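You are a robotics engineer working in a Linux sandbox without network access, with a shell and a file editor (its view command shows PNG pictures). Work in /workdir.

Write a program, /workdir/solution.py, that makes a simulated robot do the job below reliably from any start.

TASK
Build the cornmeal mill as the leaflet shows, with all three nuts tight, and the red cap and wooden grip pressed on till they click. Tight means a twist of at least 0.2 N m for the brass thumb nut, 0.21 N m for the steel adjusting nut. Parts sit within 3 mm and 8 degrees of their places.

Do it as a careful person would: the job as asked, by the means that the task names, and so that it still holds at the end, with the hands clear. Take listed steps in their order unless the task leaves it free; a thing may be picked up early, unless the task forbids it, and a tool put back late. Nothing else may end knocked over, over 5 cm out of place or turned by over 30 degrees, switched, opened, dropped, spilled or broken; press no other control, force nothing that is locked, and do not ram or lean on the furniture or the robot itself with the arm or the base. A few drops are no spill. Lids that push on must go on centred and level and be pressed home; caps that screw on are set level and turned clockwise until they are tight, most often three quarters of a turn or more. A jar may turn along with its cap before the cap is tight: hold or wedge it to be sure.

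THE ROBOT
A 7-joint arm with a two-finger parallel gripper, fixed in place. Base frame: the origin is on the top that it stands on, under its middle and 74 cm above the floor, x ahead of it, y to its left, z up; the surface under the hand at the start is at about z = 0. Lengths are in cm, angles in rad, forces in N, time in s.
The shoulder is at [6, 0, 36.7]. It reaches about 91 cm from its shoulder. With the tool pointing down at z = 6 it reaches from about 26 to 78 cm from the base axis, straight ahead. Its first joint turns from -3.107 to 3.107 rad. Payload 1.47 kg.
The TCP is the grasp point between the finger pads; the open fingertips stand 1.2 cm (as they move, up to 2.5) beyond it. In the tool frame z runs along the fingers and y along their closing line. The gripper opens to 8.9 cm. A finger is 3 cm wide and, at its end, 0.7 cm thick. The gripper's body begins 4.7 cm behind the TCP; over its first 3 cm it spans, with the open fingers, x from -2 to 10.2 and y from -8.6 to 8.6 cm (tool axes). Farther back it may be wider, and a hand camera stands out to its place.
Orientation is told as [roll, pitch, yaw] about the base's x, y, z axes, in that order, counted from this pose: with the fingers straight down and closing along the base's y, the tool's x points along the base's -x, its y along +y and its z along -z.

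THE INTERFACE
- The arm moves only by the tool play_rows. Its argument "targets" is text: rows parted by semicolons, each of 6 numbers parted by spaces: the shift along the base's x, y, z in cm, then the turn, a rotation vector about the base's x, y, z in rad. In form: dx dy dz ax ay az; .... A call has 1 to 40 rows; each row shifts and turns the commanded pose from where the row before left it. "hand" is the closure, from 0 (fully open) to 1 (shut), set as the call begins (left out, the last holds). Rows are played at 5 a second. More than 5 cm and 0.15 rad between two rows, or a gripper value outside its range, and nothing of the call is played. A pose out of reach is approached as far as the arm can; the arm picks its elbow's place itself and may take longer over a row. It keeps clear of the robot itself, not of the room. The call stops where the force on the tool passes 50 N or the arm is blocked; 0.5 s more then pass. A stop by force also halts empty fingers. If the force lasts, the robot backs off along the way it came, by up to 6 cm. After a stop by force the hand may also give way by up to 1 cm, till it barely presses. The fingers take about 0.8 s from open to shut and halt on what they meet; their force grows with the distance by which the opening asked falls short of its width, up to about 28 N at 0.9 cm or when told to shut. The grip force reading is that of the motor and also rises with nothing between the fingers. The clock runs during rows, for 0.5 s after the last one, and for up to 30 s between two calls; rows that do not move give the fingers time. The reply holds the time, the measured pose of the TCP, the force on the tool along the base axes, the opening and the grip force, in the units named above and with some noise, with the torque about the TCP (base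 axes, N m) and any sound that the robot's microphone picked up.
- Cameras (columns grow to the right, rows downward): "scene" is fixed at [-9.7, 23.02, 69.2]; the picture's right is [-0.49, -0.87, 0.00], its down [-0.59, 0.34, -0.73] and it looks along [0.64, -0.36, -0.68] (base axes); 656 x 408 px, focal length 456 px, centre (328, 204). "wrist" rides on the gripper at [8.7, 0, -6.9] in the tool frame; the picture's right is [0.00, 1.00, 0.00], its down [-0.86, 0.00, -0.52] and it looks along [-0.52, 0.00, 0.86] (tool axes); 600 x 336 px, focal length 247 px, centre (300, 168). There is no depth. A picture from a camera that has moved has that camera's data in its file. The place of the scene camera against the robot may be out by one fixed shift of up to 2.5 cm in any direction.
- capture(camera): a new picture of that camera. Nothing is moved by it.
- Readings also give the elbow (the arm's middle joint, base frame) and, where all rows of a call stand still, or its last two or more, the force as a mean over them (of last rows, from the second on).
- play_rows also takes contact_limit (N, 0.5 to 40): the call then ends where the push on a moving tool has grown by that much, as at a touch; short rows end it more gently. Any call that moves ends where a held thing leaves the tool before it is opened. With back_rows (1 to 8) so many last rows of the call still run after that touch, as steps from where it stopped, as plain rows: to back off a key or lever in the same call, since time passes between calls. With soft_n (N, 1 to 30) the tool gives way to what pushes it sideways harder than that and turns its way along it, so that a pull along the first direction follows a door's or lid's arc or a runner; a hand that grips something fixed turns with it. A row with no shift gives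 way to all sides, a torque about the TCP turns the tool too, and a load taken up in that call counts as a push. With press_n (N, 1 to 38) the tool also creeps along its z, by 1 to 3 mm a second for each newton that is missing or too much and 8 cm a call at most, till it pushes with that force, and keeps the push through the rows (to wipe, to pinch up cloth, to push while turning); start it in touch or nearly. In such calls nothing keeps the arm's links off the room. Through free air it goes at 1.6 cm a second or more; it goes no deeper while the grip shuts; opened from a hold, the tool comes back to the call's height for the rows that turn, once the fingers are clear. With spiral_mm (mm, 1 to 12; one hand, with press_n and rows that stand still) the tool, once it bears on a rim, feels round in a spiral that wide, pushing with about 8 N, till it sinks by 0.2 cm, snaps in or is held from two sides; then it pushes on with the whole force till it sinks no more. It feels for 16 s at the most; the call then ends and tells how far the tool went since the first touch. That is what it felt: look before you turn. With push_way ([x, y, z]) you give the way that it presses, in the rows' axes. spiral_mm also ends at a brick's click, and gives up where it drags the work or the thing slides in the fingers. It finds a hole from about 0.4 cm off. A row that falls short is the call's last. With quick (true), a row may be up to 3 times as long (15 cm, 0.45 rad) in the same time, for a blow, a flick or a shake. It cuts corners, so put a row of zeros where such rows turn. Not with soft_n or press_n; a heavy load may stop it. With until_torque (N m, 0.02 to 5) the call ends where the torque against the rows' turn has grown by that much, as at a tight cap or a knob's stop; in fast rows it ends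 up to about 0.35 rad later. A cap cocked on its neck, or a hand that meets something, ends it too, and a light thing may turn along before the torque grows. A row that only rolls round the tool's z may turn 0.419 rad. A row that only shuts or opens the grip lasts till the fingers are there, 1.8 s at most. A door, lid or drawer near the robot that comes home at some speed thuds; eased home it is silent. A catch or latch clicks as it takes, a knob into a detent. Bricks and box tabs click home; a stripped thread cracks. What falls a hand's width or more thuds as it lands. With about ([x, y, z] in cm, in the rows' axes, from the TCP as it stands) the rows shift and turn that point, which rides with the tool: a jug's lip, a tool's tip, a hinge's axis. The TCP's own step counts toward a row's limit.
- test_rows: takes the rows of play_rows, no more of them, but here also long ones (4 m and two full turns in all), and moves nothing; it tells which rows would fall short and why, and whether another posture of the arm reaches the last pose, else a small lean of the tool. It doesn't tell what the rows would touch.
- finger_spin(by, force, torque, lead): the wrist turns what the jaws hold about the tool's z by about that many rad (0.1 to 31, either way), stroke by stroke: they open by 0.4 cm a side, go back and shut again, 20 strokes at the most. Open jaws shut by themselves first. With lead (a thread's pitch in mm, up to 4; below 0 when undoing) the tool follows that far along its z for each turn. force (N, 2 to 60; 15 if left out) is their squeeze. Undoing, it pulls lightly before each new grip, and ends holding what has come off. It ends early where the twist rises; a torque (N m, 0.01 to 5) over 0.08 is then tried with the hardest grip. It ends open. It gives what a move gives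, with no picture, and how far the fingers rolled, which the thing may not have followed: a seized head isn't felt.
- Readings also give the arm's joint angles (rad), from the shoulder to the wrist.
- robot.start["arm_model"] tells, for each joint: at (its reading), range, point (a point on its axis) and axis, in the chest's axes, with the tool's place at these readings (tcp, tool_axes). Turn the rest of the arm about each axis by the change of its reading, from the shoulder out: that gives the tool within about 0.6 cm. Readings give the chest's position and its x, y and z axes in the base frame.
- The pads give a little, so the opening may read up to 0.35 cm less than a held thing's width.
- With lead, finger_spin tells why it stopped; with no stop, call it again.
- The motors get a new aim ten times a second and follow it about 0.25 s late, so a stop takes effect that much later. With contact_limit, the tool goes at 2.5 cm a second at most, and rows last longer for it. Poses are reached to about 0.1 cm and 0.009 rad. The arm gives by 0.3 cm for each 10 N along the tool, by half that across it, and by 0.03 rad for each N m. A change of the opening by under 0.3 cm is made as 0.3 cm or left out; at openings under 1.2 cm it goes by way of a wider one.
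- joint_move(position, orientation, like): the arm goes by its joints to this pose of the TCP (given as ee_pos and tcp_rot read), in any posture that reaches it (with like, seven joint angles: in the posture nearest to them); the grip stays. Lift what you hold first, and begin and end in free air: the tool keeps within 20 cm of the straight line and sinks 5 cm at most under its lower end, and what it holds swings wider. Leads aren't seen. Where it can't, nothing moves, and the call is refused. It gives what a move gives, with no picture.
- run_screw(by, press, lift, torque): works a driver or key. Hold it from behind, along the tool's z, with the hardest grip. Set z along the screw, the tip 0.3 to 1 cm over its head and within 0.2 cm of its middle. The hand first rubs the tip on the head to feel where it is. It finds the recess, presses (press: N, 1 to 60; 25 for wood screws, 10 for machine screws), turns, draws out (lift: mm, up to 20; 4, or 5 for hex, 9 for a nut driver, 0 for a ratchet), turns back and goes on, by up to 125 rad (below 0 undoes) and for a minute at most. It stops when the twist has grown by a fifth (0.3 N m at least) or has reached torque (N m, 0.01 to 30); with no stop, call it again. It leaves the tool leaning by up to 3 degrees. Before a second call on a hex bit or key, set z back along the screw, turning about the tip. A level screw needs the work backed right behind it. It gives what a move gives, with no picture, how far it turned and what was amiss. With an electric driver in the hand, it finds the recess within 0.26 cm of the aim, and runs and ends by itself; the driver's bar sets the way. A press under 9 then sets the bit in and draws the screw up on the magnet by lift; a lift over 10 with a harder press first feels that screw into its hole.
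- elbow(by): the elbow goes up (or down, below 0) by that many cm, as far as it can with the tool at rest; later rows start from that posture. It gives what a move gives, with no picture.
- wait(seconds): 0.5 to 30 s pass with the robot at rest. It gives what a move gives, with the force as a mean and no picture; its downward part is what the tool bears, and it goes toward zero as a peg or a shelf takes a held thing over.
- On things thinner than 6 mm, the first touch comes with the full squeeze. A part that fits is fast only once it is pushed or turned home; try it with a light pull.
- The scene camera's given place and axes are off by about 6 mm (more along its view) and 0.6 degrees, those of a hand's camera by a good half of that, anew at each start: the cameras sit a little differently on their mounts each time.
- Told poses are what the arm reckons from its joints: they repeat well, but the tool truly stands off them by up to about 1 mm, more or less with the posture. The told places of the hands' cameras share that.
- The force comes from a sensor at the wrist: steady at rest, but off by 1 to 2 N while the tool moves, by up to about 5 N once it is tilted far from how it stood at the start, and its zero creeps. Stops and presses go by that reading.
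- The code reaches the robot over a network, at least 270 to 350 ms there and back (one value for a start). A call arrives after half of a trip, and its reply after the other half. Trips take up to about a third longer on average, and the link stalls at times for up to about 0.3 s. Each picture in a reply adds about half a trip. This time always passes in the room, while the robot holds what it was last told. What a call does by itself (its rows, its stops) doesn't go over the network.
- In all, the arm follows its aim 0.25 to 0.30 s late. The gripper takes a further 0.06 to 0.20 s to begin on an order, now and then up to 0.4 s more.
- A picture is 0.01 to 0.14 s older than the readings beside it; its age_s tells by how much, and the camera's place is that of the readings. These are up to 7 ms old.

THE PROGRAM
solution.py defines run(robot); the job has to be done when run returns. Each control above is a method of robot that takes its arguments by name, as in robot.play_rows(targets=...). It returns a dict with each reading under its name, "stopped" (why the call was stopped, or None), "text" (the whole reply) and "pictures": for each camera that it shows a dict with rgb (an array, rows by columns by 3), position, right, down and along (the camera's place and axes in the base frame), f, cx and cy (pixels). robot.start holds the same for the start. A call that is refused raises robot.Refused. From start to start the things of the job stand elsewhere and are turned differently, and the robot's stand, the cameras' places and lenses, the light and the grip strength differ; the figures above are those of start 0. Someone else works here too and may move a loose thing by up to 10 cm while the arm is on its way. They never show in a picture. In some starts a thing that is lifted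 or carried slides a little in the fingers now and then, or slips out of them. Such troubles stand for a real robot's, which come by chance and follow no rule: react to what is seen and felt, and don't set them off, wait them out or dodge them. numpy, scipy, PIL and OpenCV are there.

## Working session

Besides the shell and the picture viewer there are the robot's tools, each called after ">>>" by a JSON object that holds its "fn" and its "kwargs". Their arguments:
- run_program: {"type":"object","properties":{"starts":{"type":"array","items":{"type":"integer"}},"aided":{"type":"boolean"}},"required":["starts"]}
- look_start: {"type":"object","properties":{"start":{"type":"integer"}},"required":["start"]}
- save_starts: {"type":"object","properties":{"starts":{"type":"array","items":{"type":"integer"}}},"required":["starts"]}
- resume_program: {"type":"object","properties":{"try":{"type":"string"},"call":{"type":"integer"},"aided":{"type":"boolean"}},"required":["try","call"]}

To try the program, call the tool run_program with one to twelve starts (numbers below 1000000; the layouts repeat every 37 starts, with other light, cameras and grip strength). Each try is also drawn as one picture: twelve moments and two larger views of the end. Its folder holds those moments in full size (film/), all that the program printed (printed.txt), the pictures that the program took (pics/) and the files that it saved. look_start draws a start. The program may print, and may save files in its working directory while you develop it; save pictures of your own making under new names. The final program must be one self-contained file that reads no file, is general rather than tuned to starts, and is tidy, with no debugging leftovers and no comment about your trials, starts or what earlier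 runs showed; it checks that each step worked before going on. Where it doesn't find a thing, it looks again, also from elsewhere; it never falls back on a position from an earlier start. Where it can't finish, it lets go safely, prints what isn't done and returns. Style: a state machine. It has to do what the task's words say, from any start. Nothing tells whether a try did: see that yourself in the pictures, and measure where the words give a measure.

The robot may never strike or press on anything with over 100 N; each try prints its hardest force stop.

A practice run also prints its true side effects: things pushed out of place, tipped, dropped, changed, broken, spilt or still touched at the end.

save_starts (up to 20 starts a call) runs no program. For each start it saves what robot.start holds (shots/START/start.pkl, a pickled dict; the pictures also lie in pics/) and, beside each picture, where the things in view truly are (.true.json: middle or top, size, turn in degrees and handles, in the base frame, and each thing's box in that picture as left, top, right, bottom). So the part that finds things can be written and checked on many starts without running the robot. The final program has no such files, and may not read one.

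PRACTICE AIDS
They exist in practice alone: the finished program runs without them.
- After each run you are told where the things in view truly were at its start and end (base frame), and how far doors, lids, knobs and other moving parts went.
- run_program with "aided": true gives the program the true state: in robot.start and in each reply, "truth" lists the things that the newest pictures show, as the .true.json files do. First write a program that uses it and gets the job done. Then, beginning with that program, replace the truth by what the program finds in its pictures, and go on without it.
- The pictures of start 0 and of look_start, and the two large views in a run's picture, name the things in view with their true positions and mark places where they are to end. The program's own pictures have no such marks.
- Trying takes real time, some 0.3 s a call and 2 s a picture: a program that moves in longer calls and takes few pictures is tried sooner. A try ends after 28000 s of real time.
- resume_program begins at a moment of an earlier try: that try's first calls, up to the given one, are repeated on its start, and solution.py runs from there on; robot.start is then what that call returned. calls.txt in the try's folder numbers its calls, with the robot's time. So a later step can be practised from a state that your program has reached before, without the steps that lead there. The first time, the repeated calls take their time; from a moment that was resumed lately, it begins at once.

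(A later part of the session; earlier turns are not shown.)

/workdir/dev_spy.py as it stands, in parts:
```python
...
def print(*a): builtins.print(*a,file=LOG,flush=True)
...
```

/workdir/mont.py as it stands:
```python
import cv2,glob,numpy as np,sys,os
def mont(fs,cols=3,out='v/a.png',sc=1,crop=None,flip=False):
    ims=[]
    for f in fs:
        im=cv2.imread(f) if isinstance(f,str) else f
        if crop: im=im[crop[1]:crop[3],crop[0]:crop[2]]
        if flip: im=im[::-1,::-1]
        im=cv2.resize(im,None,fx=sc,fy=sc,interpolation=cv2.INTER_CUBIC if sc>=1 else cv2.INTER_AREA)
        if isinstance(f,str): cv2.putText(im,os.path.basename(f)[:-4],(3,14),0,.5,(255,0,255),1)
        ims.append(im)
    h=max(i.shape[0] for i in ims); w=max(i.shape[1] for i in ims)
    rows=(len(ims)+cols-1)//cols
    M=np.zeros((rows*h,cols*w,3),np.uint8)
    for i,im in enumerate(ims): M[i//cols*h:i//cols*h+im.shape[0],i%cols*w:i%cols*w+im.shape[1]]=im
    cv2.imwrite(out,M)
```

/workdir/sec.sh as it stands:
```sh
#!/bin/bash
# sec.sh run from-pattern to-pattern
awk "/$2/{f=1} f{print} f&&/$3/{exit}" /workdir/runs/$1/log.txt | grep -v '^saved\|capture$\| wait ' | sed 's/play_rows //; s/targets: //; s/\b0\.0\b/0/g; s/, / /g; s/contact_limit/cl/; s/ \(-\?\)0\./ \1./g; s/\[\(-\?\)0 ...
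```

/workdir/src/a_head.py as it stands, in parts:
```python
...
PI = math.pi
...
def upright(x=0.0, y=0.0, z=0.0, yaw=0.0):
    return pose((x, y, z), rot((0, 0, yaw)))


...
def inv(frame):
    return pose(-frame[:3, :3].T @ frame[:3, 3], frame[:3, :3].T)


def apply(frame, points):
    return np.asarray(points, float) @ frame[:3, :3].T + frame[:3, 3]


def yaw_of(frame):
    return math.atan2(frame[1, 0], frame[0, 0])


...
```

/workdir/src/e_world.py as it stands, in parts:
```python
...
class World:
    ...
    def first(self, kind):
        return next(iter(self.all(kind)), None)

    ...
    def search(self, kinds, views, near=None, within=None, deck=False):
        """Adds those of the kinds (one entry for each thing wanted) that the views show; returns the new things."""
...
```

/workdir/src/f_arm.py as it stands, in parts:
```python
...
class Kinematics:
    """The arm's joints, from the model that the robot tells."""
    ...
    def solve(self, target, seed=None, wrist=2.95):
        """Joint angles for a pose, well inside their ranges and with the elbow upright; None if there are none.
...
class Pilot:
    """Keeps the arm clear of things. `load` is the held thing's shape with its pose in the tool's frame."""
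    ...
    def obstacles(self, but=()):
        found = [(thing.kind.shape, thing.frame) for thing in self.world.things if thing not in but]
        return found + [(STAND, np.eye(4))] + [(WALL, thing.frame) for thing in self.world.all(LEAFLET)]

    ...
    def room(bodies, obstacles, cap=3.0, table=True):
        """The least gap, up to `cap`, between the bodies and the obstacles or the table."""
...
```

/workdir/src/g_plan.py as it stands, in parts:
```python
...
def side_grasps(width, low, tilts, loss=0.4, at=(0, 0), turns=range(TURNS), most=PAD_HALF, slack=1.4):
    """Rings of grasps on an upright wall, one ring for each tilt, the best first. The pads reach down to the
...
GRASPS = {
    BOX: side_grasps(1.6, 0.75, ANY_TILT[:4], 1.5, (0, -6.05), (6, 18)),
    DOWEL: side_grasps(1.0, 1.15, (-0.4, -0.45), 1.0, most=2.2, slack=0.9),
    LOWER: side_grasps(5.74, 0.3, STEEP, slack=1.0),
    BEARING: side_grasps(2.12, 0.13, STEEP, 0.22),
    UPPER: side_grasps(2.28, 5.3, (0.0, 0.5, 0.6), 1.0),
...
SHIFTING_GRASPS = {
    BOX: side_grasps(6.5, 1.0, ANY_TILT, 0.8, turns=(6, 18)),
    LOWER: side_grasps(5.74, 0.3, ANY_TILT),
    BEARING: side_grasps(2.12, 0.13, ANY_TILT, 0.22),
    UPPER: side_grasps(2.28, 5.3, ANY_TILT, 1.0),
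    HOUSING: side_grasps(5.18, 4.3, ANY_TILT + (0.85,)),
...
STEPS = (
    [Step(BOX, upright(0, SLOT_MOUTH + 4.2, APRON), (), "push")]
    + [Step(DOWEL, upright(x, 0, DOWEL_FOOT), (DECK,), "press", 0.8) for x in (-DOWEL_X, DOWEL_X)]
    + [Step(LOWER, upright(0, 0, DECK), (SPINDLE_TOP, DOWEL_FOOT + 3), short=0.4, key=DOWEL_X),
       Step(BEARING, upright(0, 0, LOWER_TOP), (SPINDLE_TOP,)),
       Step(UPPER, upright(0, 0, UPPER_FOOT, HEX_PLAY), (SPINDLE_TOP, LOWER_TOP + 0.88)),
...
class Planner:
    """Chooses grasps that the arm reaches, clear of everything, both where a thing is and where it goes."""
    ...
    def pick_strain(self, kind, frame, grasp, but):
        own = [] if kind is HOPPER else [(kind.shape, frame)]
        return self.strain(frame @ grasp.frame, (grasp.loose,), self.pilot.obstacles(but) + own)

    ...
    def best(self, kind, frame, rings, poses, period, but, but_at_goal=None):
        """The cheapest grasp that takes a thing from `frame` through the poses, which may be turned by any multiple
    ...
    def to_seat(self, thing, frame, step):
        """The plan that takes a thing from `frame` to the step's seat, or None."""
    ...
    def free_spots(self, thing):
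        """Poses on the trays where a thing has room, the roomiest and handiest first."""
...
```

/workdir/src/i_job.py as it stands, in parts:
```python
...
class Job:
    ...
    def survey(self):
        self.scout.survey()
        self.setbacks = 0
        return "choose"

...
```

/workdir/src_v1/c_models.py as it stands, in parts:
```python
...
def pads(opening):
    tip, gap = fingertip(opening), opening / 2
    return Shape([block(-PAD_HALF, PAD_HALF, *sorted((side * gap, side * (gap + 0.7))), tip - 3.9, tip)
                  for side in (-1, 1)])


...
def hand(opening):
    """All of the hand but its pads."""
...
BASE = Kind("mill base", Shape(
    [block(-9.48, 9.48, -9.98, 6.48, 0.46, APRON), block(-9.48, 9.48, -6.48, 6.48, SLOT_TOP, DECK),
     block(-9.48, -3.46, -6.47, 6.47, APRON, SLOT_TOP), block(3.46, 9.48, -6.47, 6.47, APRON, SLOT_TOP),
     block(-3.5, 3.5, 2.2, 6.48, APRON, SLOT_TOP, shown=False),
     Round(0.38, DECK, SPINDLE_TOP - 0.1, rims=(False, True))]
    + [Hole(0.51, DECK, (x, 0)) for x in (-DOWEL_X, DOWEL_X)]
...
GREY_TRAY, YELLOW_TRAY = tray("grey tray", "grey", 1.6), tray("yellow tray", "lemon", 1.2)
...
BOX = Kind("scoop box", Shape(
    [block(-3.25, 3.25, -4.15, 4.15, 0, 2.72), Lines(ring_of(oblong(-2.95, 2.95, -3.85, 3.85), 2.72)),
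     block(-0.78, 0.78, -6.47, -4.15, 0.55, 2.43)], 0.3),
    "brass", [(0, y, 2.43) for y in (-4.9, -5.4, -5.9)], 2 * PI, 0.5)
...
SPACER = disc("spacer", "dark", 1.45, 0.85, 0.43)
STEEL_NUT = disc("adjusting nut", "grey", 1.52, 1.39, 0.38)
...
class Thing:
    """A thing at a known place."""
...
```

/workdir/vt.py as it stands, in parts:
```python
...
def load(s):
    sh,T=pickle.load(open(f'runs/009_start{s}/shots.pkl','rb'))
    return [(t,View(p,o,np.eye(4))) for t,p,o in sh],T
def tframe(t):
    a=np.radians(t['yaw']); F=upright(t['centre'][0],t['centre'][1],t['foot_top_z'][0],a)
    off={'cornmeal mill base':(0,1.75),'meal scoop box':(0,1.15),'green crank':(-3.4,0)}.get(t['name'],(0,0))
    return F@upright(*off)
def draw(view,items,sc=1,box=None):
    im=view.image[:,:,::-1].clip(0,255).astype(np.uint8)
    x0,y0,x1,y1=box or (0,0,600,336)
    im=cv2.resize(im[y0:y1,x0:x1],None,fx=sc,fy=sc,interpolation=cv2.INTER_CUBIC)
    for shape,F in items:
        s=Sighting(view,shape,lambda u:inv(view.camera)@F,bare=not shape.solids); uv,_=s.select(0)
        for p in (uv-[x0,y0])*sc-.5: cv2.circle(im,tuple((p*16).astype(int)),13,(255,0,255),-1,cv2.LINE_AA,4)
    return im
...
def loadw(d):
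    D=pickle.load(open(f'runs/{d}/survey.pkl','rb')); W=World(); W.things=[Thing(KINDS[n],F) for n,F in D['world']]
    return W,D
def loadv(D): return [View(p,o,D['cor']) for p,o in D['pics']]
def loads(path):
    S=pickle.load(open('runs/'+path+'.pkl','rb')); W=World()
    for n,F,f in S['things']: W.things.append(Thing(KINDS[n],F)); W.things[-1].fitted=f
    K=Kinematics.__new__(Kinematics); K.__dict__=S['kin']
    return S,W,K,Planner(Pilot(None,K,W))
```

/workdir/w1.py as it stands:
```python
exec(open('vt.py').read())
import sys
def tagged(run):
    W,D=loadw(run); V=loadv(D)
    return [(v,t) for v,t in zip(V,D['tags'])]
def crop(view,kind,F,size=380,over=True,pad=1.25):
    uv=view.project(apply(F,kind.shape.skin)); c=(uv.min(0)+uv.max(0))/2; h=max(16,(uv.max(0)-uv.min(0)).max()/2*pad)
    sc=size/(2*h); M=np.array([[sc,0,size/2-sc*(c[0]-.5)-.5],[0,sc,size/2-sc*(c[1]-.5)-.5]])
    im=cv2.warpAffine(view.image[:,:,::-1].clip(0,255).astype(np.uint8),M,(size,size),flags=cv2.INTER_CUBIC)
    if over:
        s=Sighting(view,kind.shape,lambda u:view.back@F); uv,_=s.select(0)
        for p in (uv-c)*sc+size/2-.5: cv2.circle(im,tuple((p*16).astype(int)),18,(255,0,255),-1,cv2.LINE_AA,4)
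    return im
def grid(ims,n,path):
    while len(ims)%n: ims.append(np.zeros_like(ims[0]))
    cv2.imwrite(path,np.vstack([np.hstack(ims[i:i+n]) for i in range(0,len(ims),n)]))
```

```bash
cd /workdir; W=230 ./sec.sh 038_start0 '== grasp scoop' "can.t be reached" | cut -c1-230; echo; W=230 ./sec.sh 038_start5 '== grasp crank' '== seek crank'; W=200 ./sec.sh 038_start5 '#273 ' '== release'
```

```text
== grasp scoop box
 #61 t115.7 {(1 [.019 -.01 0 0 0 -.002])} -> [32.47 -3.04 6.04] [0 -.002 .768] F [.1 .2 .1] M [-.03 .01 0] o 3.0 0 
 #62 t118.3 {(9 [0 0 -2.438]) cl: 5} -> [32.53 -3.03 3.63] [0 -.002 .768] F [0 .2 .2] M [-.03 -.01 0] o 3.0 0 
 #63 t120.5 {(4 [0 0 0]) hand: 1.0} -> [32.54 -3.04 3.64] [0 -.002 .768] F [0 -.1 .2] M [-.04 0 0] o 1.6 28.3 
held .66 [ .057 . -.035] [. . .]
 #66 t124.4 {(6 [0 0 3.0])} -> [32.48 -3.05 6.6] [0 -.002 .77] F [-.1 .2 -.2] M [-.03 -.01 0] o 1.64 0 || box[35.8 .1 1.8] y-46 t0 z0.4
== slide scoop box
 #67 t125.2 {(2 [-.062 .039 5.945 .001 0 .001])} -> [32.46 -3.06 7.43] [0 -.002 .768] F [-.1 .2 -.2] M [-.02 -.01 -.01] o 0 23.0 row 1: the held thing left the tool; 
slide: the arm was stopped on its way (row 1: the held thing left the tool; )
== recover scoop box
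 #68 t128.7 {(7 [0 0 6.57]) cl: 8} -> [32.48 -3.06 14.05] [0 -.002 .768] F [0 .1 -.2] M [-.02 -.01 0] o 0 22.6 
== choose scoop box
== seek scoop box
 #69 t130.4 {(4 [0 0 0]) hand: 1.0} -> [32.46 -3.06 14.02] [0 -.002 .768] F [.1 .2 -.2] M [-.03 0 0] o 0 23.0 
 #70 t134.0 joint_move {like: [.04 -.22 -0 2.83 -0 .53 0]} -> [36.31 1.12 16.15] [.002 -.002 -3.105] F [.1 .2 -.1] M [-.03 0 -.01] o 0 22.0 [.047 -.22 -.009 2.829 -.007 .534 .007] 
 #73 t139.4 joint_move {like: [-.41 -.2 -.1 2.8 .71 .77 -2.32]} -> [34.18 -6.43 16.96] [.002 .503 -1.904] F [.2 .2 -.3] M [-.04 .03 .01] o 0 22.8 [-.408 -.202 -.101 2.803 .714 .771 -2.321] 
== choose scoop box
== approach scoop box
 #76 t143.9 {(4 [0 0 0]) hand: .6629213483146068} -> [34.19 -6.43 16.96] [0 .501 -1.904] F [.2 .3 -.3] M [-.04 .03 .01] o 3.0 .1 
 #77 t147.6 joint_move {like: [-.27 -.12 -.05 2.89 .36 .49 -.04]} -> [31.7 -6.46 12.09] [-.141 -.133 2.543] F [0 .1 -.2] M [-.02 0 .01] o 3.0 .1 [-.325 -.12 .012 2.887 .375 .492 -.047] 
 #78 t151.2 joint_move {like: [-.13 -.04 .01 2.97 0 .21 2.24]} -> [32.21 -3.27 9.66] [.005 0 .768] F [0 .1 -.2] M [-.01 -.01 0] o 3.0 .1 [-.311 -.04 .199 2.969 .052 .216 2.208] 
confirm scoop box .56 [.009 .036 . ] -.001
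 #81 t155.4 {(4 [.012 .035 -3.543 -0 0 -.001]) cl: 5} -> [32.22 -3.25 6.03] [.003 0 .769] F [.2 .1 -.2] M [-.02 .02 .01] o 3.0 0 
confirm scoop box .46 [-.008 -.012 . ] .001
== grasp scoop box
 #84 t158.3 {(1 [-.002 -.006 0])} -> [32.2 -3.25 6.04] [.005 0 .769] F [.1 .1 -.1] M [-.02 .01 .01] o 3.0 .2 
 #85 t160.9 {(9 [0 0 -2.438]) cl: 5} -> [32.19 -3.25 3.64] [.005 0 .769] F [.2 .2 0] M [-.04 .01 0] o 3.0 0 
 #86 t162.9 {(4 [0 0 0]) hand: 1.0} -> [32.2 -3.25 3.65] [.003 -.002 .769] F [-.2 .4 2.8] M [.03 .02 0] o 1.6 27.7 
held .63 [.026 . .018] [. . .]
 #89 t166.8 {(6 [0 0 3.0])} -> [32.17 -3.28 6.64] [.005 0 .769] F [0 .3 -.9] M [-.07 .02 0] o 1.6 28.2 || box[35.7 .1 4.8] y-46 t0 z3.4
== slide scoop box
 #90 t168.3 {(2 [-.059 .01 5.975 .003 .004 .001])} -> [32.1 -3.26 12.62] [.003 -.002 .769] F [.1 .2 -.1] M [-.03 .02 0] o 0 22.8 row 2: the held thing left the tool; || box[33.8 -1.8 2.0] y-44 t2 z0.4
slide: the arm was stopped on its way (row 2: the held thing left the tool; )
== recover scoop box
 #91 t170.4 {(3 [0 0 3.0]) cl: 8} -> [32.13 -3.23 15.63] [.005 -.002 .769] F [0 .2 -.5] M [-.03 -.01 0] o 0 23.0 
== choose scoop box
== seek scoop box
 #92 t172.0 {(4 [0 0 0]) hand: 1.0} -> [32.13 -3.24 15.63] [.005 -.002 .769] F [.1 .2 -.3] M [-.02 .01 -.01] o 0 23.1 
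 #93 t175.4 joint_move {like: [.03 -.24 -0 2.84 -0 .53 0]} -> [35.92 .99 16.18] [-.003 -.001 -3.108] F [-.1 .1 0] M [-.01 -.03 0] o 0 22.7 [.065 -.234 -.035 2.843 -.01 .534 .005] 
 #96 t180.9 joint_move {like: [-.42 -.21 -.11 2.81 .7 .77 -2.32]} -> [33.81 -6.65 16.95] [.003 .499 -1.908] F [.1 .2 -.2] M [-.03 .03 .01] o 0 22.9 [-.394 -.216 -.129 2.815 .698 .768 -2.32] 
== choose scoop box
choose: the scoop box can't be reached

== grasp crank
 #663 t1251.3 {(1 [.016 -.005 0 0 0 .001])} -> [82.24 21.66 7.16] [0 .498 2.897] F [-.1 -.9 -.4] M [.1 -.05 .05] o 4.81 0 
 #664 t1254.8 {(13 [0 0 -3.718]) cl: 5} -> [82.26 21.62 3.36] [0 .498 2.897] F [-.1 -.9 -.1] M [.11 -.03 .05] o 4.81 .1 
 #665 t1256.9 {(4 [0 0 0]) hand: 1.0} -> [82.25 21.62 3.34] [0 .498 2.897] F [-.4 -1.0 0] M [.12 -.07 .06] o 3.48 28.0 
held .61 [.041 .001 .089] [ .002 .004 -.005]
 #668 t1261.0 {(6 [0 0 3.0])} -> [82.25 21.65 6.34] [0 .498 2.897] F [.3 -1.0 -1.2] M [.14 -.03 .06] o 3.48 27.7 || crank[79.1 21.5 5.2] y-180 t0 z3.4
== aim crank
 #669 t1263.1 {(3 [-.01 -.038 8.837 .001 .004 -.005])} -> [82.25 21.6 15.28] [0 .499 2.897] F [.5 -1.0 -.7] M [.13 .02 .07] o 3.48 27.8 || crank[79.0 21.5 14.1] y-180 t0 z12.3
 #670 t1264.9 joint_move {like: [.33 .91 -.01 1.39 -.05 .35 .1]} -> [77.74 23.56 15.49] [.002 .494 -2.871] F [-.3 -.8 -.5] M [.12 -.08 .05] o 3.48 27.8 [.323 .911 -.005 1.384 -.059 .354 .103] || crank[75.0 21.9 14.3] y-150 t0 z12.
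 #671 t1267.0 joint_move {like: [.15 .8 .24 1.56 .26 .4 -.81]} -> [72.24 26.33 16.31] [-.002 .496 -2.264] F [.1 -1.1 -1.3] M [.22 -.03 .05] o 3.48 27.8 [.143 .799 .25 1.557 .248 .396 -.808] || crank[70.9 23.4 15.2] y-116 t0 z13.4
 #672 t1269.0 joint_move {like: [.16 .74 .23 1.52 .45 .77 -1.53]} -> [66.02 29.52 18.17] [0 .492 -1.592] F [-.5 -.6 -.8] M [.11 -.07 -.04] o 3.48 28.3 [.143 .747 .26 1.513 .417 .77 -1.513] || crank[66.8 26.4 17.0] y-77 t0 z15.2
 #673 t1270.7 joint_move {like: [.28 .75 .17 1.35 .39 1.2 -1.99]} -> [59.13 32.67 20.98] [.002 .494 -.917] F [.2 -.4 -1.5] M [.1 .07 -.02] o 3.48 27.9 [.253 .752 .199 1.356 .37 1.194 -1.983] || crank[61.7 30.7 19.8] y-38 t0 z18.0
 #674 t1272.2 joint_move {like: [.41 .76 .16 1.2 .24 1.55 -2.37]} -> [51.86 35.29 24.94] [.004 .499 -.267] F [.5 -1.0 -1.2] M [.12 .12 -.07] o 3.48 28.2 [.391 .757 .194 1.199 .229 1.545 -2.365] || crank[55.1 35.3 23.8] y-1 t0 z21.
track .63 .64 [-.055 .046 -.006]
base .82 [-.001 .024 -.003] [-.001 -.002 .001]
rider .57 [-.123 .016 -. ] -.032
 #677 t1276.2 {(4 [-3.227 .957 -.003 0 0 .044])} -> [48.63 36.34 24.87] [-.004 .497 -.222] F [-.5 -1.1 -2.0] M [.14 .02 -.09] o 3.48 28.0 || crank[51.8 36.5 23.7] y2 t0 z21.9
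== insert crank
true hold ('green crank' array([ .08 -.06 .04]) 0)
 #678 t1277.8 {(3 [0 0 -1.2]) cl: 5} -> [48.62 36.33 23.7] [-.004 .499 -.224] F [-.1 -1.2 -1.6] M [.15 .06 -.09] o 3.43 28.4 || crank[51.8 36.5 22.5] y2 t0 z20.7
 #679 t1280.9 {(11 [0 0 -.8]) cl: 3.5} -> [48.56 36.35 22.96] [-.004 .497 -.223] F [.2 -1.3 -1.3] M [.17 .08 -.1] o 3.43 27.8 || crank[51.8 36.5 21.8] y2 t1 z19.9
 #680 t1283.2 {(7 [0 0 -2.93]) cl: 5} -> [48.56 36.35 19.99] [-.004 .499 -.222] F [-.4 -1.0 -1.1] M [.12 -.01 -.09] o 3.43 27.8 || crank[51.8 36.5 18.8] y2 t1 z17.0
 #681 t1285.9 {(11 [0 0 -.8]) cl: 3.5} -> [48.6 36.38 19.72] [-.002 .497 -.221] F [.1 -.8 .2] M [.14 .01 -.08] o 3.43 28.3 row 9: touch || crank[51.8 36.5 18.5] y2 t1 z16.7
lowered [-.005 .044 1.218] [ .1 -.8 .2]
track .57 .57 [-.013 .017 .003]
lowered [-.015 .044 1.218] [ .3 -.7 -.1]
 #684 t1293.2 {(2 [0 0 0]) press_n: 6 spiral_mm: 3 } -> [48.71 36.2 18.89] [.003 .494 -.22] F [-.8 -.3 .2] M [.1 -.03 -.08] o 3.13 28.1 row 2: it sank and bears again or is held from two sides; the tool went since the first touch:
lowered [ .117 -.125 .387] [-.8 -.3 .2]
== align crank
 #685 t1294.6 {(2 [.011 .018 .049 -.002 .003 .034])} -> [48.7 36.21 18.89] [0 .494 -.192] F [-.1 -.4 -2.5] M [.05 .03 -.05] o 3.13 27.6 || dowel[50.2 36.3 6.3] y-90 t1 z4.8; burr[48.5 36.3 12.4] y-101 t1 z8.1; crank[51.9 37.4 17.3
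 #686 t1296.3 {(4 [-.005 -.021 0 0 0 -.068])} -> [48.72 36.24 18.97] [-.002 .497 -.253] F [-.5 -.3 -.9] M [.08 .05 -.05] o 3.13 28.3 || burr[48.5 36.3 12.4] y-103 t1 z8.1; crank[52.0 37.2 17.4] y16 t7 z15.0
== release crank
true hold ('green crank' array([ .19 .83 -.36]) 7)
 #687 t1298.4 {(4 [0 0 0]) hand: .4606741573033708} -> [48.71 36.24 18.97] [-.002 .497 -.253] F [0 -.6 -.6] M [.09 .04 -.06] o 4.83 .1 || burr[48.5 36.3 12.4] y-104 t0 z8.1; crank[52.0 37.3 17.3] y17 t7 z14.9
 #688 t1300.2 {(4 [.006 .046 2.531 -.001 .001 .004])} -> [48.72 36.25 21.51] [-.002 .497 -.251] F [-.1 -.9 -1.2] M [.12 .06 -.07] o 4.83 .1 
== check crank
 #689 t1301.7 {(3 [0 0 4.44])} -> [48.68 36.28 25.89] [-.002 .497 -.251] F [0 -.6 -.8] M [.09 .05 -.05] o 4.83 .1 
check .23 [-.078 -.106 .03 -.004 .002 .026] .042
 #692 t1307.5 joint_move {like: [.67 .51 0 1.45 0 1.18 0]} -> [53.82 38.11 29.18] [0 .002 -2.471] F [-.1 -.7 -.1] M [.11 -.02 -.01] o 4.83 .1 [.693 .511 -.026 1.45 .012 1.18 -.003] 
check .28 [ .173 -.187 .205 -.011 .013 .041] .056
 #695 t1312.0 joint_move {like: [.72 .44 0 1.56 0 1.14 -1.26]} -> [50.67 38.93 29.16] [.002 .002 -1.169] F [0 -1.0 -.6] M [.14 -.01 -.01] o 4.83 .1 [.681 .442 .045 1.559 -.019 1.141 -1.243] 
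check .29 [ .213 -.131 .301 . .056 .035] .051
 #698 t1318.0 joint_move {like: [.63 .44 0 1.56 0 1.14 1.26]} -> [53.95 34.82 29.14] [0 -.002 2.515] F [.2 -.2 -.5] M [.03 .02 0] o 4.83 .1 [.639 .442 -.012 1.555 .007 1.145 1.25] 
check .26 [ .196 -.077 .369 .021 .078 .021] .038
check: the crank is not on its seat
== recover crank
 #701 t1322.1 {(3 [0 0 3.0]) cl: 8} -> [53.92 34.83 32.23] [0 0 2.517] F [.3 -.6 0] M [.08 .03 -.01] o 4.83 0 
== choose crank
== seek crank
 #273 t519.0 {(5 [0 0 -1.949]) cl: 5} -> [48.46 35.74 11.43] [0 .597 -1.571] F [-1.7 -2.3 0] M [.08 .23 .11] o 2.13 27.5 || bearing[48.5 36.3 8.6] y105 t1 z8.1
 #274 t520.5 {(8 [0 0 -.6]) cl: 3.5} -> [48.47 35.72 11.36] [.002 .599 -1.571] F [.3 -1.0 -.7] M [.16 .12 .07] o 2.13 27.9 row 3: touch || bearing[48.5 36.3 8.5] y105 t1 z8.0
 #275 t522.0 {(3 [.118 .015 -.125 0 0 .25]) cl: 8} -> [48.62 35.76 11.33] [-.002 .597 -1.323] F [-.8 -1.3 1.5] M [.25 .12 .02] o 2.13 28.4 || bearing[48.5 36.3 8.5] y119 t1 z8.0
 #276 t524.2 {(5 [-.236 0 -.25 0 0 -.5]) cl: 8} -> [48.35 35.71 11.29] [-.002 .602 -1.796] F [.7 -1.2 -.6] M [.21 .08 .07] o 2.13 27.8 row 5: touch || bearing[48.5 36.3 8.5] y93 t0 z8.0
 #277 t525.5 {(2 [.105 -.015 .293 0 0 .224])} -> [48.45 35.76 11.57] [0 .6 -1.576] F [.9 -1.2 -1.5] M [.26 .1 .06] o 2.13 27.9 || bearing[48.5 36.4 8.8] y106 t0 z8.3
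wriggled 8.270240078841 8.480711261475843
 #278 t528.0 {(7 [0 0 -.53]) cl: 3.5} -> [48.49 35.74 11.29] [0 .6 -1.567] F [.4 -.8 -.2] M [.16 .07 .03] o 2.13 27.7 row 7: touch || bearing[48.5 36.3 8.5] y106 t0 z8.0
 #279 t529.5 {(3 [.118 .015 -.124 0 0 .25]) cl: 8} -> [48.53 35.74 11.29] [0 .6 -1.32] F [-.8 -.4 3.0] M [.1 .13 .04] o 2.13 28.1 || bearing[48.4 36.3 8.5] y120 t0 z8.0
 #280 t531.5 {(5 [-.236 0 -.25 0 0 -.5]) cl: 8} -> [48.33 35.77 11.25] [.003 .602 -1.815] F [-1.1 -2.7 6.0] M [.18 .09 .12] o 2.13 27.8 || box[48.5 32.8 2.6] y0 t0 z1.2
 #281 t533.0 {(3 [.118 -.015 -.125 0 0 .25]) cl: 8} -> [48.46 35.74 11.23] [-.002 .606 -1.571] F [-2.2 -2.1 9.9] M [.21 .13 .01] o 2.13 27.6 
wriggled 8.200711261475842 8.143648574531474
lowered [-.017 -. .172] [-2.2 -2.1 9.9]
lowered [-.017 -. .172] [-2.2 -2.1 9.9]
lowered [-.017 -. .172] [-2.2 -2.1 9.9]
== release bearing
```

```bash
cd /workdir; export OMP_NUM_THREADS=1 OPENBLAS_NUM_THREADS=1; ls runs/038_start0/*.pkl | tr '\n' ' '| sed 's/runs.038_start0.//g'; grep -o 'crank\[[^;]*' runs/038_start6/log.txt | tail -12 | tr '\n' ';'; cat > d1.py <<'E'
from vt import *
from w1 import *
S,W,K,P=loads('038_start0/st_98')
b=W.first(BOX); print(b.position,yaw_of(b.frame))
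for name,rings in (('G',GRASPS[BOX]),('S',SHIFTING_GRASPS[BOX])):
  for ring in rings:
    for turn,g in ring.items():
        tool=b.frame@g.frame; q=K.solve(tool)
        obs=P.pilot.obstacles((b,))
        r=[(round(P.pilot.room([(hand(g.loose),tool),(pads(g.loose),tool)],[o],table=False),1),i) for i,o in enumerate(obs)]
        print(name,round(math.asin(tool[2,0]),2),turn,None if q is None else q[[3,6]].round(1),[( x,(W.things[:W.things.index(b)]+W.things[W.things.index(b)+1:]+[None,None])[i]) for x,i in sorted(r)[:2]] and [(x,getattr(getattr(([t for t in W.things if t is not b]+[None,None])[i],'kind',None),'name','stand')) for x,i in sorted(r)[:2]])
D=pickle.load(open('runs/038_start0/survey.pkl','rb')); V=loadv(D)
k=[i for i,t in enumerate(D['tags']) if t['n']==98][0]
cv2.imwrite('v.png',draw(V[k],[(BOX.shape,b.frame)],2))
E
python3 d1.py
```

```text
st_105.pkl st_112.pkl st_119.pkl st_126.pkl st_133.pkl st_140.pkl st_52.pkl st_67.pkl st_68.pkl st_75.pkl st_90.pkl st_91.pkl st_98.pkl survey.pkl crank[58.7, -7.6, 17.2] y-40 t4 z15.1;crank[58.7, -7.7, 17.3] y-41 t3 z15.2;crank[58.6, -7.7, 17.3] y-42 t1 z15.4;crank[58.6, -7.7, 17.4] y-42 t0 z15.6;crank[58.6, -7.7, 17.4] y-43 t0 z15.6;crank[58.5, -7.7, 17.4] y-43 t0 z15.6;crank[58.5, -7.8, 17.4] y-44 t0 z15.6;crank[58.5, -7.8, 17.4] y-45 t0 z15.6;crank[58.5, -7.8, 17.4] y-45 t1 z15.5;crank[58.5, -7.8, 17.3] y-44 t1 z15.4;crank[58.6, -7.8, 17.3] y-44 t1 z15.4;crank[58.5, -7.8, 17.4] y-44 t1 z15.5;Traceback (most recent call last):
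  File "/workdir/d1.py", line 4, in <module>
    b=W.first(BOX); print(b.position,yaw_of(b.frame))
                          ^^^^^^^^^^
AttributeError: 'NoneType' object has no attribute 'position'
```

View /workdir/v.png

```text
The path /workdir/v.png does not exist. Please provide a valid path.
```

```bash
cd /workdir; export OMP_NUM_THREADS=1 OPENBLAS_NUM_THREADS=1; cat > d1.py <<'E'
from vt import *
S,W,K,P=loads('038_start0/st_98')
D=pickle.load(open('runs/038_start0/survey.pkl','rb')); V=loadv(D)
k=[i for i,t in enumerate(D['tags']) if t['n']==98][0]
b=W.search([BOX],V[k-1:k+1],deck=True)[0]; print(b.position,yaw_of(b.frame), tframe([t for t in D['now'] if 'box' in t['name']][0])[:3,3])
names=[t.kind.name for t in W.things if t is not b]+['stand','wall']
for name,rings in (('G',GRASPS[BOX]),('S',SHIFTING_GRASPS[BOX])):
  for ring in rings:
    for turn,g in ring.items():
        tool=b.frame@g.frame; q=K.solve(tool)
        obs=P.pilot.obstacles((b,))
        r=[(round(P.pilot.room([(hand(g.loose),tool),(pads(g.loose),tool)],[o],table=False),1),n) for n,o in zip(names,obs)]
        print(name,round(math.asin(tool[2,0]),2),turn,None if q is None else q[[3,6]].round(1),sorted(r)[:2])
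cv2.imwrite('v.png',draw(V[k],[(BOX.shape,b.frame)],2))
E
python3 d1.py
```

```text
[34.498 -0.925  0.4  ] -0.7738125889396621 [34.599 -0.973  0.4  ]
G -0.0 6 [3.  2.1] [(-0.3, 'grey tray'), (3.0, 'adjusting nut')]
G 0.0 18 [ 3. -1.] [(-0.3, 'grey tray'), (3.0, 'adjusting nut')]
G 0.25 6 [2.8 2.3] [(-0.2, 'grey tray'), (3.0, 'adjusting nut')]
G 0.25 18 [ 2.8 -2.8] [(-0.1, 'grey tray'), (3.0, 'adjusting nut')]
G -0.25 6 [2.8 0.3] [(-0.1, 'grey tray'), (3.0, 'adjusting nut')]
G -0.25 18 [ 2.8 -0.4] [(-0.2, 'grey tray'), (3.0, 'adjusting nut')]
G 0.5 6 [2.7 2.5] [(-0.0, 'grey tray'), (3.0, 'adjusting nut')]
G 0.5 18 None [(0.2, 'grey tray'), (3.0, 'adjusting nut')]
S -0.0 6 [2.8 2.2] [(0.6, 'grey tray'), (1.9, 'adjusting nut')]
S 0.0 18 [ 2.8 -0.8] [(0.6, 'grey tray'), (1.9, 'adjusting nut')]
S 0.25 6 [2.7 2.4] [(0.6, 'grey tray'), (2.0, 'adjusting nut')]
S 0.25 18 [ 2.7 -2.6] [(0.6, 'grey tray'), (1.9, 'adjusting nut')]
S -0.25 6 [2.7 0.5] [(0.6, 'grey tray'), (1.9, 'adjusting nut')]
S -0.25 18 [ 2.7 -0.4] [(0.6, 'grey tray'), (2.0, 'adjusting nut')]
S 0.5 6 [2.5 2.5] [(0.7, 'grey tray'), (2.2, 'adjusting nut')]
S 0.5 18 [ 2.8 -2.9] [(0.6, 'grey tray'), (1.9, 'adjusting nut')]
S -0.45 6 [2.7 0.2] [(0.6, 'grey tray'), (1.9, 'adjusting nut')]
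S -0.45 18 [ 2.5 -0.3] [(0.7, 'grey tray'), (2.1, 'upper burr')]
S 0.7 6 [2.3 2.6] [(0.7, 'grey tray'), (1.8, 'mill base')]
S 0.7 18 None [(0.6, 'grey tray'), (1.9, 'adjusting nut')]
S -0.6 6 [2.8 0. ] [(0.6, 'grey tray'), (1.9, 'adjusting nut')]
S -0.6 18 [ 2.4 -0.2] [(0.7, 'grey tray'), (1.9, 'upper burr')]
```

View /workdir/v.png

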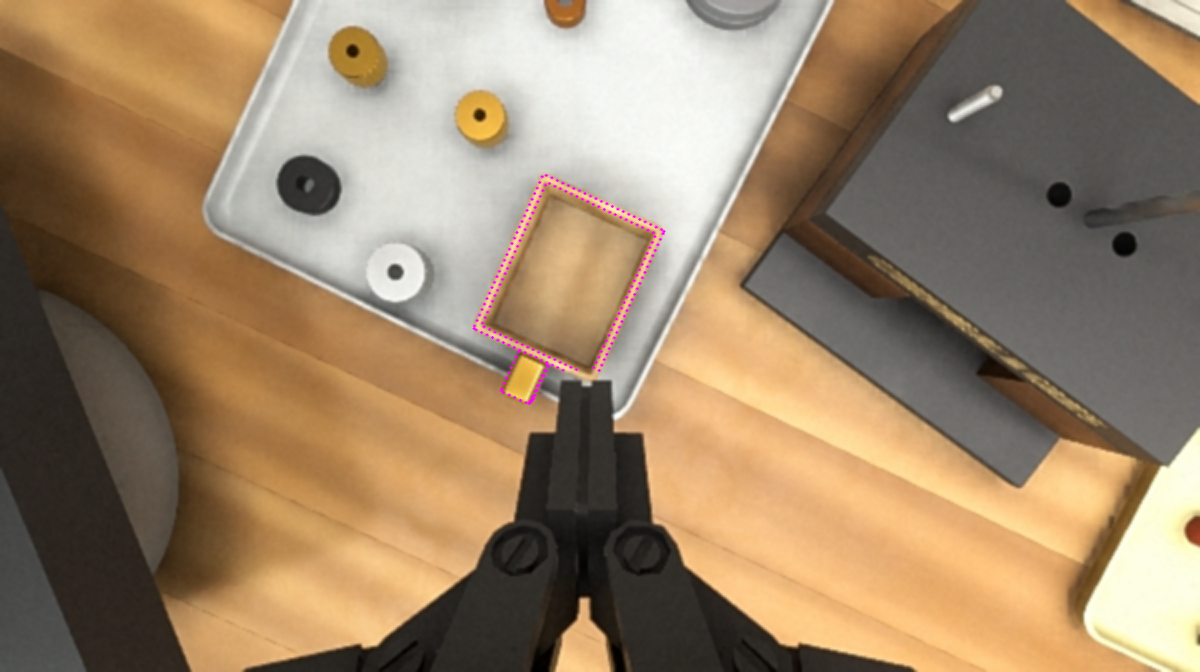

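```bash
cd /workdir; export OMP_NUM_THREADS=1 OPENBLAS_NUM_THREADS=1; cat > d1.py <<'E'
from vt import *
S,W,K,P=loads('038_start0/st_98')
b=Thing(BOX,upright(34.498,-.925,.4,-.7738)); W.things.append(b)
t0=time.time(); sp=P.free_spots(b); print(len(sp),time.time()-t0)
rings = SHIFTING_GRASPS.get(b.kind, []) + GRASPS[b.kind]
print([[round(P.pick_strain(BOX,b.frame,g,(b,)),1) for g in r.values()] for r in rings])
g=rings[0][6]; tool=b.frame@g.frame
print(g.loose,[P.pilot.room([x],[(BOX.shape,b.frame)],table=False) for x in [(hand(g.loose),tool),(pads(g.loose),tool)]])
for s in sp[:10]: print(s[:2,3],round(yaw_of(s),2),P.best(BOX,b.frame,rings,[s],2*PI,(b,))[0],P.to_seat(b,s,STEPS[0]) is not None)
E
python3 d1.py
```

```text
0 0.15448260307312012
[[np.float64(1.1), np.float64(1.0)], [np.float64(0.8), np.float64(1.9)], [np.float64(1.6), 0.5], [np.float64(0.8), inf], [np.float64(1.6), 0.5], [np.float64(0.8), inf], [np.float64(1.6), 0.5], [inf, inf], [inf, inf], [inf, inf], [inf, inf]]
7.9 [1.4000000000000004, 0.7000000000000002]
```

```bash
cd /workdir; export OMP_NUM_THREADS=1 OPENBLAS_NUM_THREADS=1; cat > d1.py <<'E'
from vt import *
W,D=loadw('010_start18'); K=Kinematics(D['start']); P=Planner(Pilot(None,K,W))
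b=W.first(SPACER); tr=W.first(GREY_TRAY); print(b.position,apply(inv(tr.frame),b.position),tr.position,yaw_of(tr.frame))
W.things=[t for t in W.things if t.kind in (SPACER,GREY_TRAY,BASE,STEEL_NUT)]
names=[t.kind.name for t in W.things if t is not b]+['stand','wall']
obs=P.pilot.obstacles((b,))
for slack in (1.4,0.6):
 for tilt in (0,.25,-.25,.5,-.45,.7,-.6,0.9):
  ring=side_grasps(2.9,.13,(tilt,),.22,slack=slack)[0]; out=[]
  for turn,g in ring.items():
        tool=b.frame@g.frame; q=K.solve(tool)
        r=[(round(P.pilot.room([(hand(g.loose),tool),(pads(g.loose),tool)],[o],table=False),1),n) for n,o in zip(names,obs)]
        out.append('   --- ' if q is None else '%5.1f%s '%(min(r)[0],min(r)[1][0]))
  print(slack,'%5.2f'%tilt,''.join(out))
E
python3 d1.py
```

```text
[14.723 20.443  0.4  ] [ 3.505 13.216  0.4  ] [18.587 33.558 -0.   ] 3.1142645327670793
1.4  0.00  -2.3s  -2.3s  -2.6s  -3.2s  -3.3s  -3.6s  -3.6s  -3.6s  -3.6s  -3.6s  -3.6s  -2.9s  -1.9s  -2.1s  -2.6s  -3.2s  -3.3s  -3.6s  -3.6s  -3.6s  -3.6s  -3.6s  -3.6s  -2.9s 
1.4  0.25  -0.5s  -0.9s  -1.4s  -2.1s  -2.7s  -3.5s  -3.6s  -3.6s  -3.6s  -3.6s  -3.6s    ---    ---  -3.2s  -3.5s    ---    ---    ---    ---  -3.6s  -3.6s    ---    ---  -1.5s 
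1.4 -0.25  -3.5s  -3.5s  -3.5s    ---    ---    ---    ---  -3.6s  -3.6s  -3.5s  -2.5s  -1.5s  -0.5s  -0.9s  -1.4s  -2.1s  -2.7s  -3.5s  -3.6s  -3.6s  -3.6s  -3.6s  -3.6s  -3.6s 
1.4  0.50  -0.2g  -0.6s  -1.0s  -1.2s  -1.8s  -2.3s  -3.1s  -3.5s  -3.6s  -3.6s  -3.6s    ---    ---    ---  -3.6s  -3.6s    ---    ---  -3.6s  -3.6s    ---    ---    ---  -0.7s 
1.4 -0.45  -3.6s  -3.6s  -3.6s  -3.6s    ---    ---  -3.6s  -3.6s  -3.4s  -3.1s  -1.5s  -0.9s  -0.2g  -0.8s  -1.0s  -1.4s  -2.0s  -2.5s  -3.3s  -3.6s  -3.6s  -3.6s  -3.6s  -3.6s 
1.4  0.70  -0.2g  -0.3g  -0.6s  -1.0s  -1.2s  -1.7s  -2.2s  -2.9s  -3.6s  -3.6s  -3.6s  -3.6s    ---  -3.6s  -3.6s  -3.6s    ---    ---  -3.6s  -3.6s  -3.3s    ---  -0.8s  -0.2g 
1.4 -0.60  -3.6s  -3.6s  -3.6s  -3.6s    ---    ---  -3.6s  -3.6s  -3.6s  -2.5s  -1.1s  -0.3g  -0.2g  -0.3g  -1.0s  -1.1s  -1.5s  -2.1s  -2.6s  -3.4s  -3.6s  -3.6s  -3.6s  -3.6s 
1.4  0.90  -0.2g  -0.3g  -0.3g  -0.6s  -0.9s  -1.0s  -1.6s  -1.8s  -3.0s  -3.6s  -3.6s    ---    ---  -3.6s  -3.6s  -3.6s    ---  -3.6s  -3.6s  -3.2s  -2.5s    ---    ---  -0.2g 
0.6  0.00  -2.3s  -2.3s  -2.6s  -3.2s  -3.3s  -3.6s  -3.6s  -3.5s  -3.6s  -3.6s  -3.6s  -2.9s  -1.9s  -2.1s  -2.6s  -3.2s  -3.3s  -3.6s  -3.6s  -3.5s  -3.6s  -3.6s  -3.6s  -2.9s 
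0.6  0.25  -0.5s  -0.9s  -1.4s  -2.1s  -2.7s  -3.5s  -3.6s  -3.6s  -3.6s  -3.6s  -3.6s    ---    ---  -3.2s  -3.5s    ---    ---    ---    ---  -3.6s  -3.5s    ---    ---  -1.5s 
0.6 -0.25  -3.5s  -3.5s  -3.5s    ---    ---    ---    ---  -3.6s  -3.5s  -3.5s  -2.5s  -1.5s  -0.5s  -0.9s  -1.4s  -2.1s  -2.7s  -3.5s  -3.6s  -3.6s  -3.6s  -3.6s  -3.6s  -3.6s 
0.6  0.50  -0.2g  -0.6s  -1.1s  -1.5s  -2.0s  -2.2s  -3.1s  -3.5s  -3.6s  -3.6s  -3.6s    ---    ---    ---  -3.6s  -3.6s    ---    ---  -3.6s  -3.6s    ---    ---    ---  -0.6s 
0.6 -0.45  -3.6s  -3.6s  -3.6s  -3.6s    ---    ---  -3.6s  -3.6s  -3.6s  -2.9s  -1.5s  -0.8s  -0.2g  -0.8s  -1.1s  -1.6s  -2.1s  -2.5s  -3.3s  -3.6s  -3.6s  -3.6s  -3.6s  -3.6s 
0.6  0.70  -0.2g  -0.3g  -0.7s  -1.1s  -1.3s  -1.8s  -2.1s  -2.9s  -3.6s  -3.6s  -3.6s  -3.6s    ---  -3.6s  -3.6s  -3.6s    ---    ---  -3.6s  -3.6s  -3.2s    ---  -0.7s  -0.3g 
0.6 -0.60  -3.6s  -3.6s  -3.6s  -3.6s    ---    ---  -3.6s  -3.6s  -3.4s  -2.3s  -0.9s  -0.3g  -0.2g  -0.3g  -0.9s  -1.2s  -1.7s  -2.2s  -2.4s  -3.4s  -3.6s  -3.6s  -3.6s  -3.6s 
0.6  0.90  -0.2g  -0.0g  -0.1s  -0.6s  -0.9s  -1.1s  -1.6s  -1.8s  -3.0s  -3.6s  -3.6s    ---    ---  -3.6s  -3.6s  -3.6s    ---  -3.6s  -3.6s  -3.2s  -2.4s    ---    ---  -0.3g 
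```

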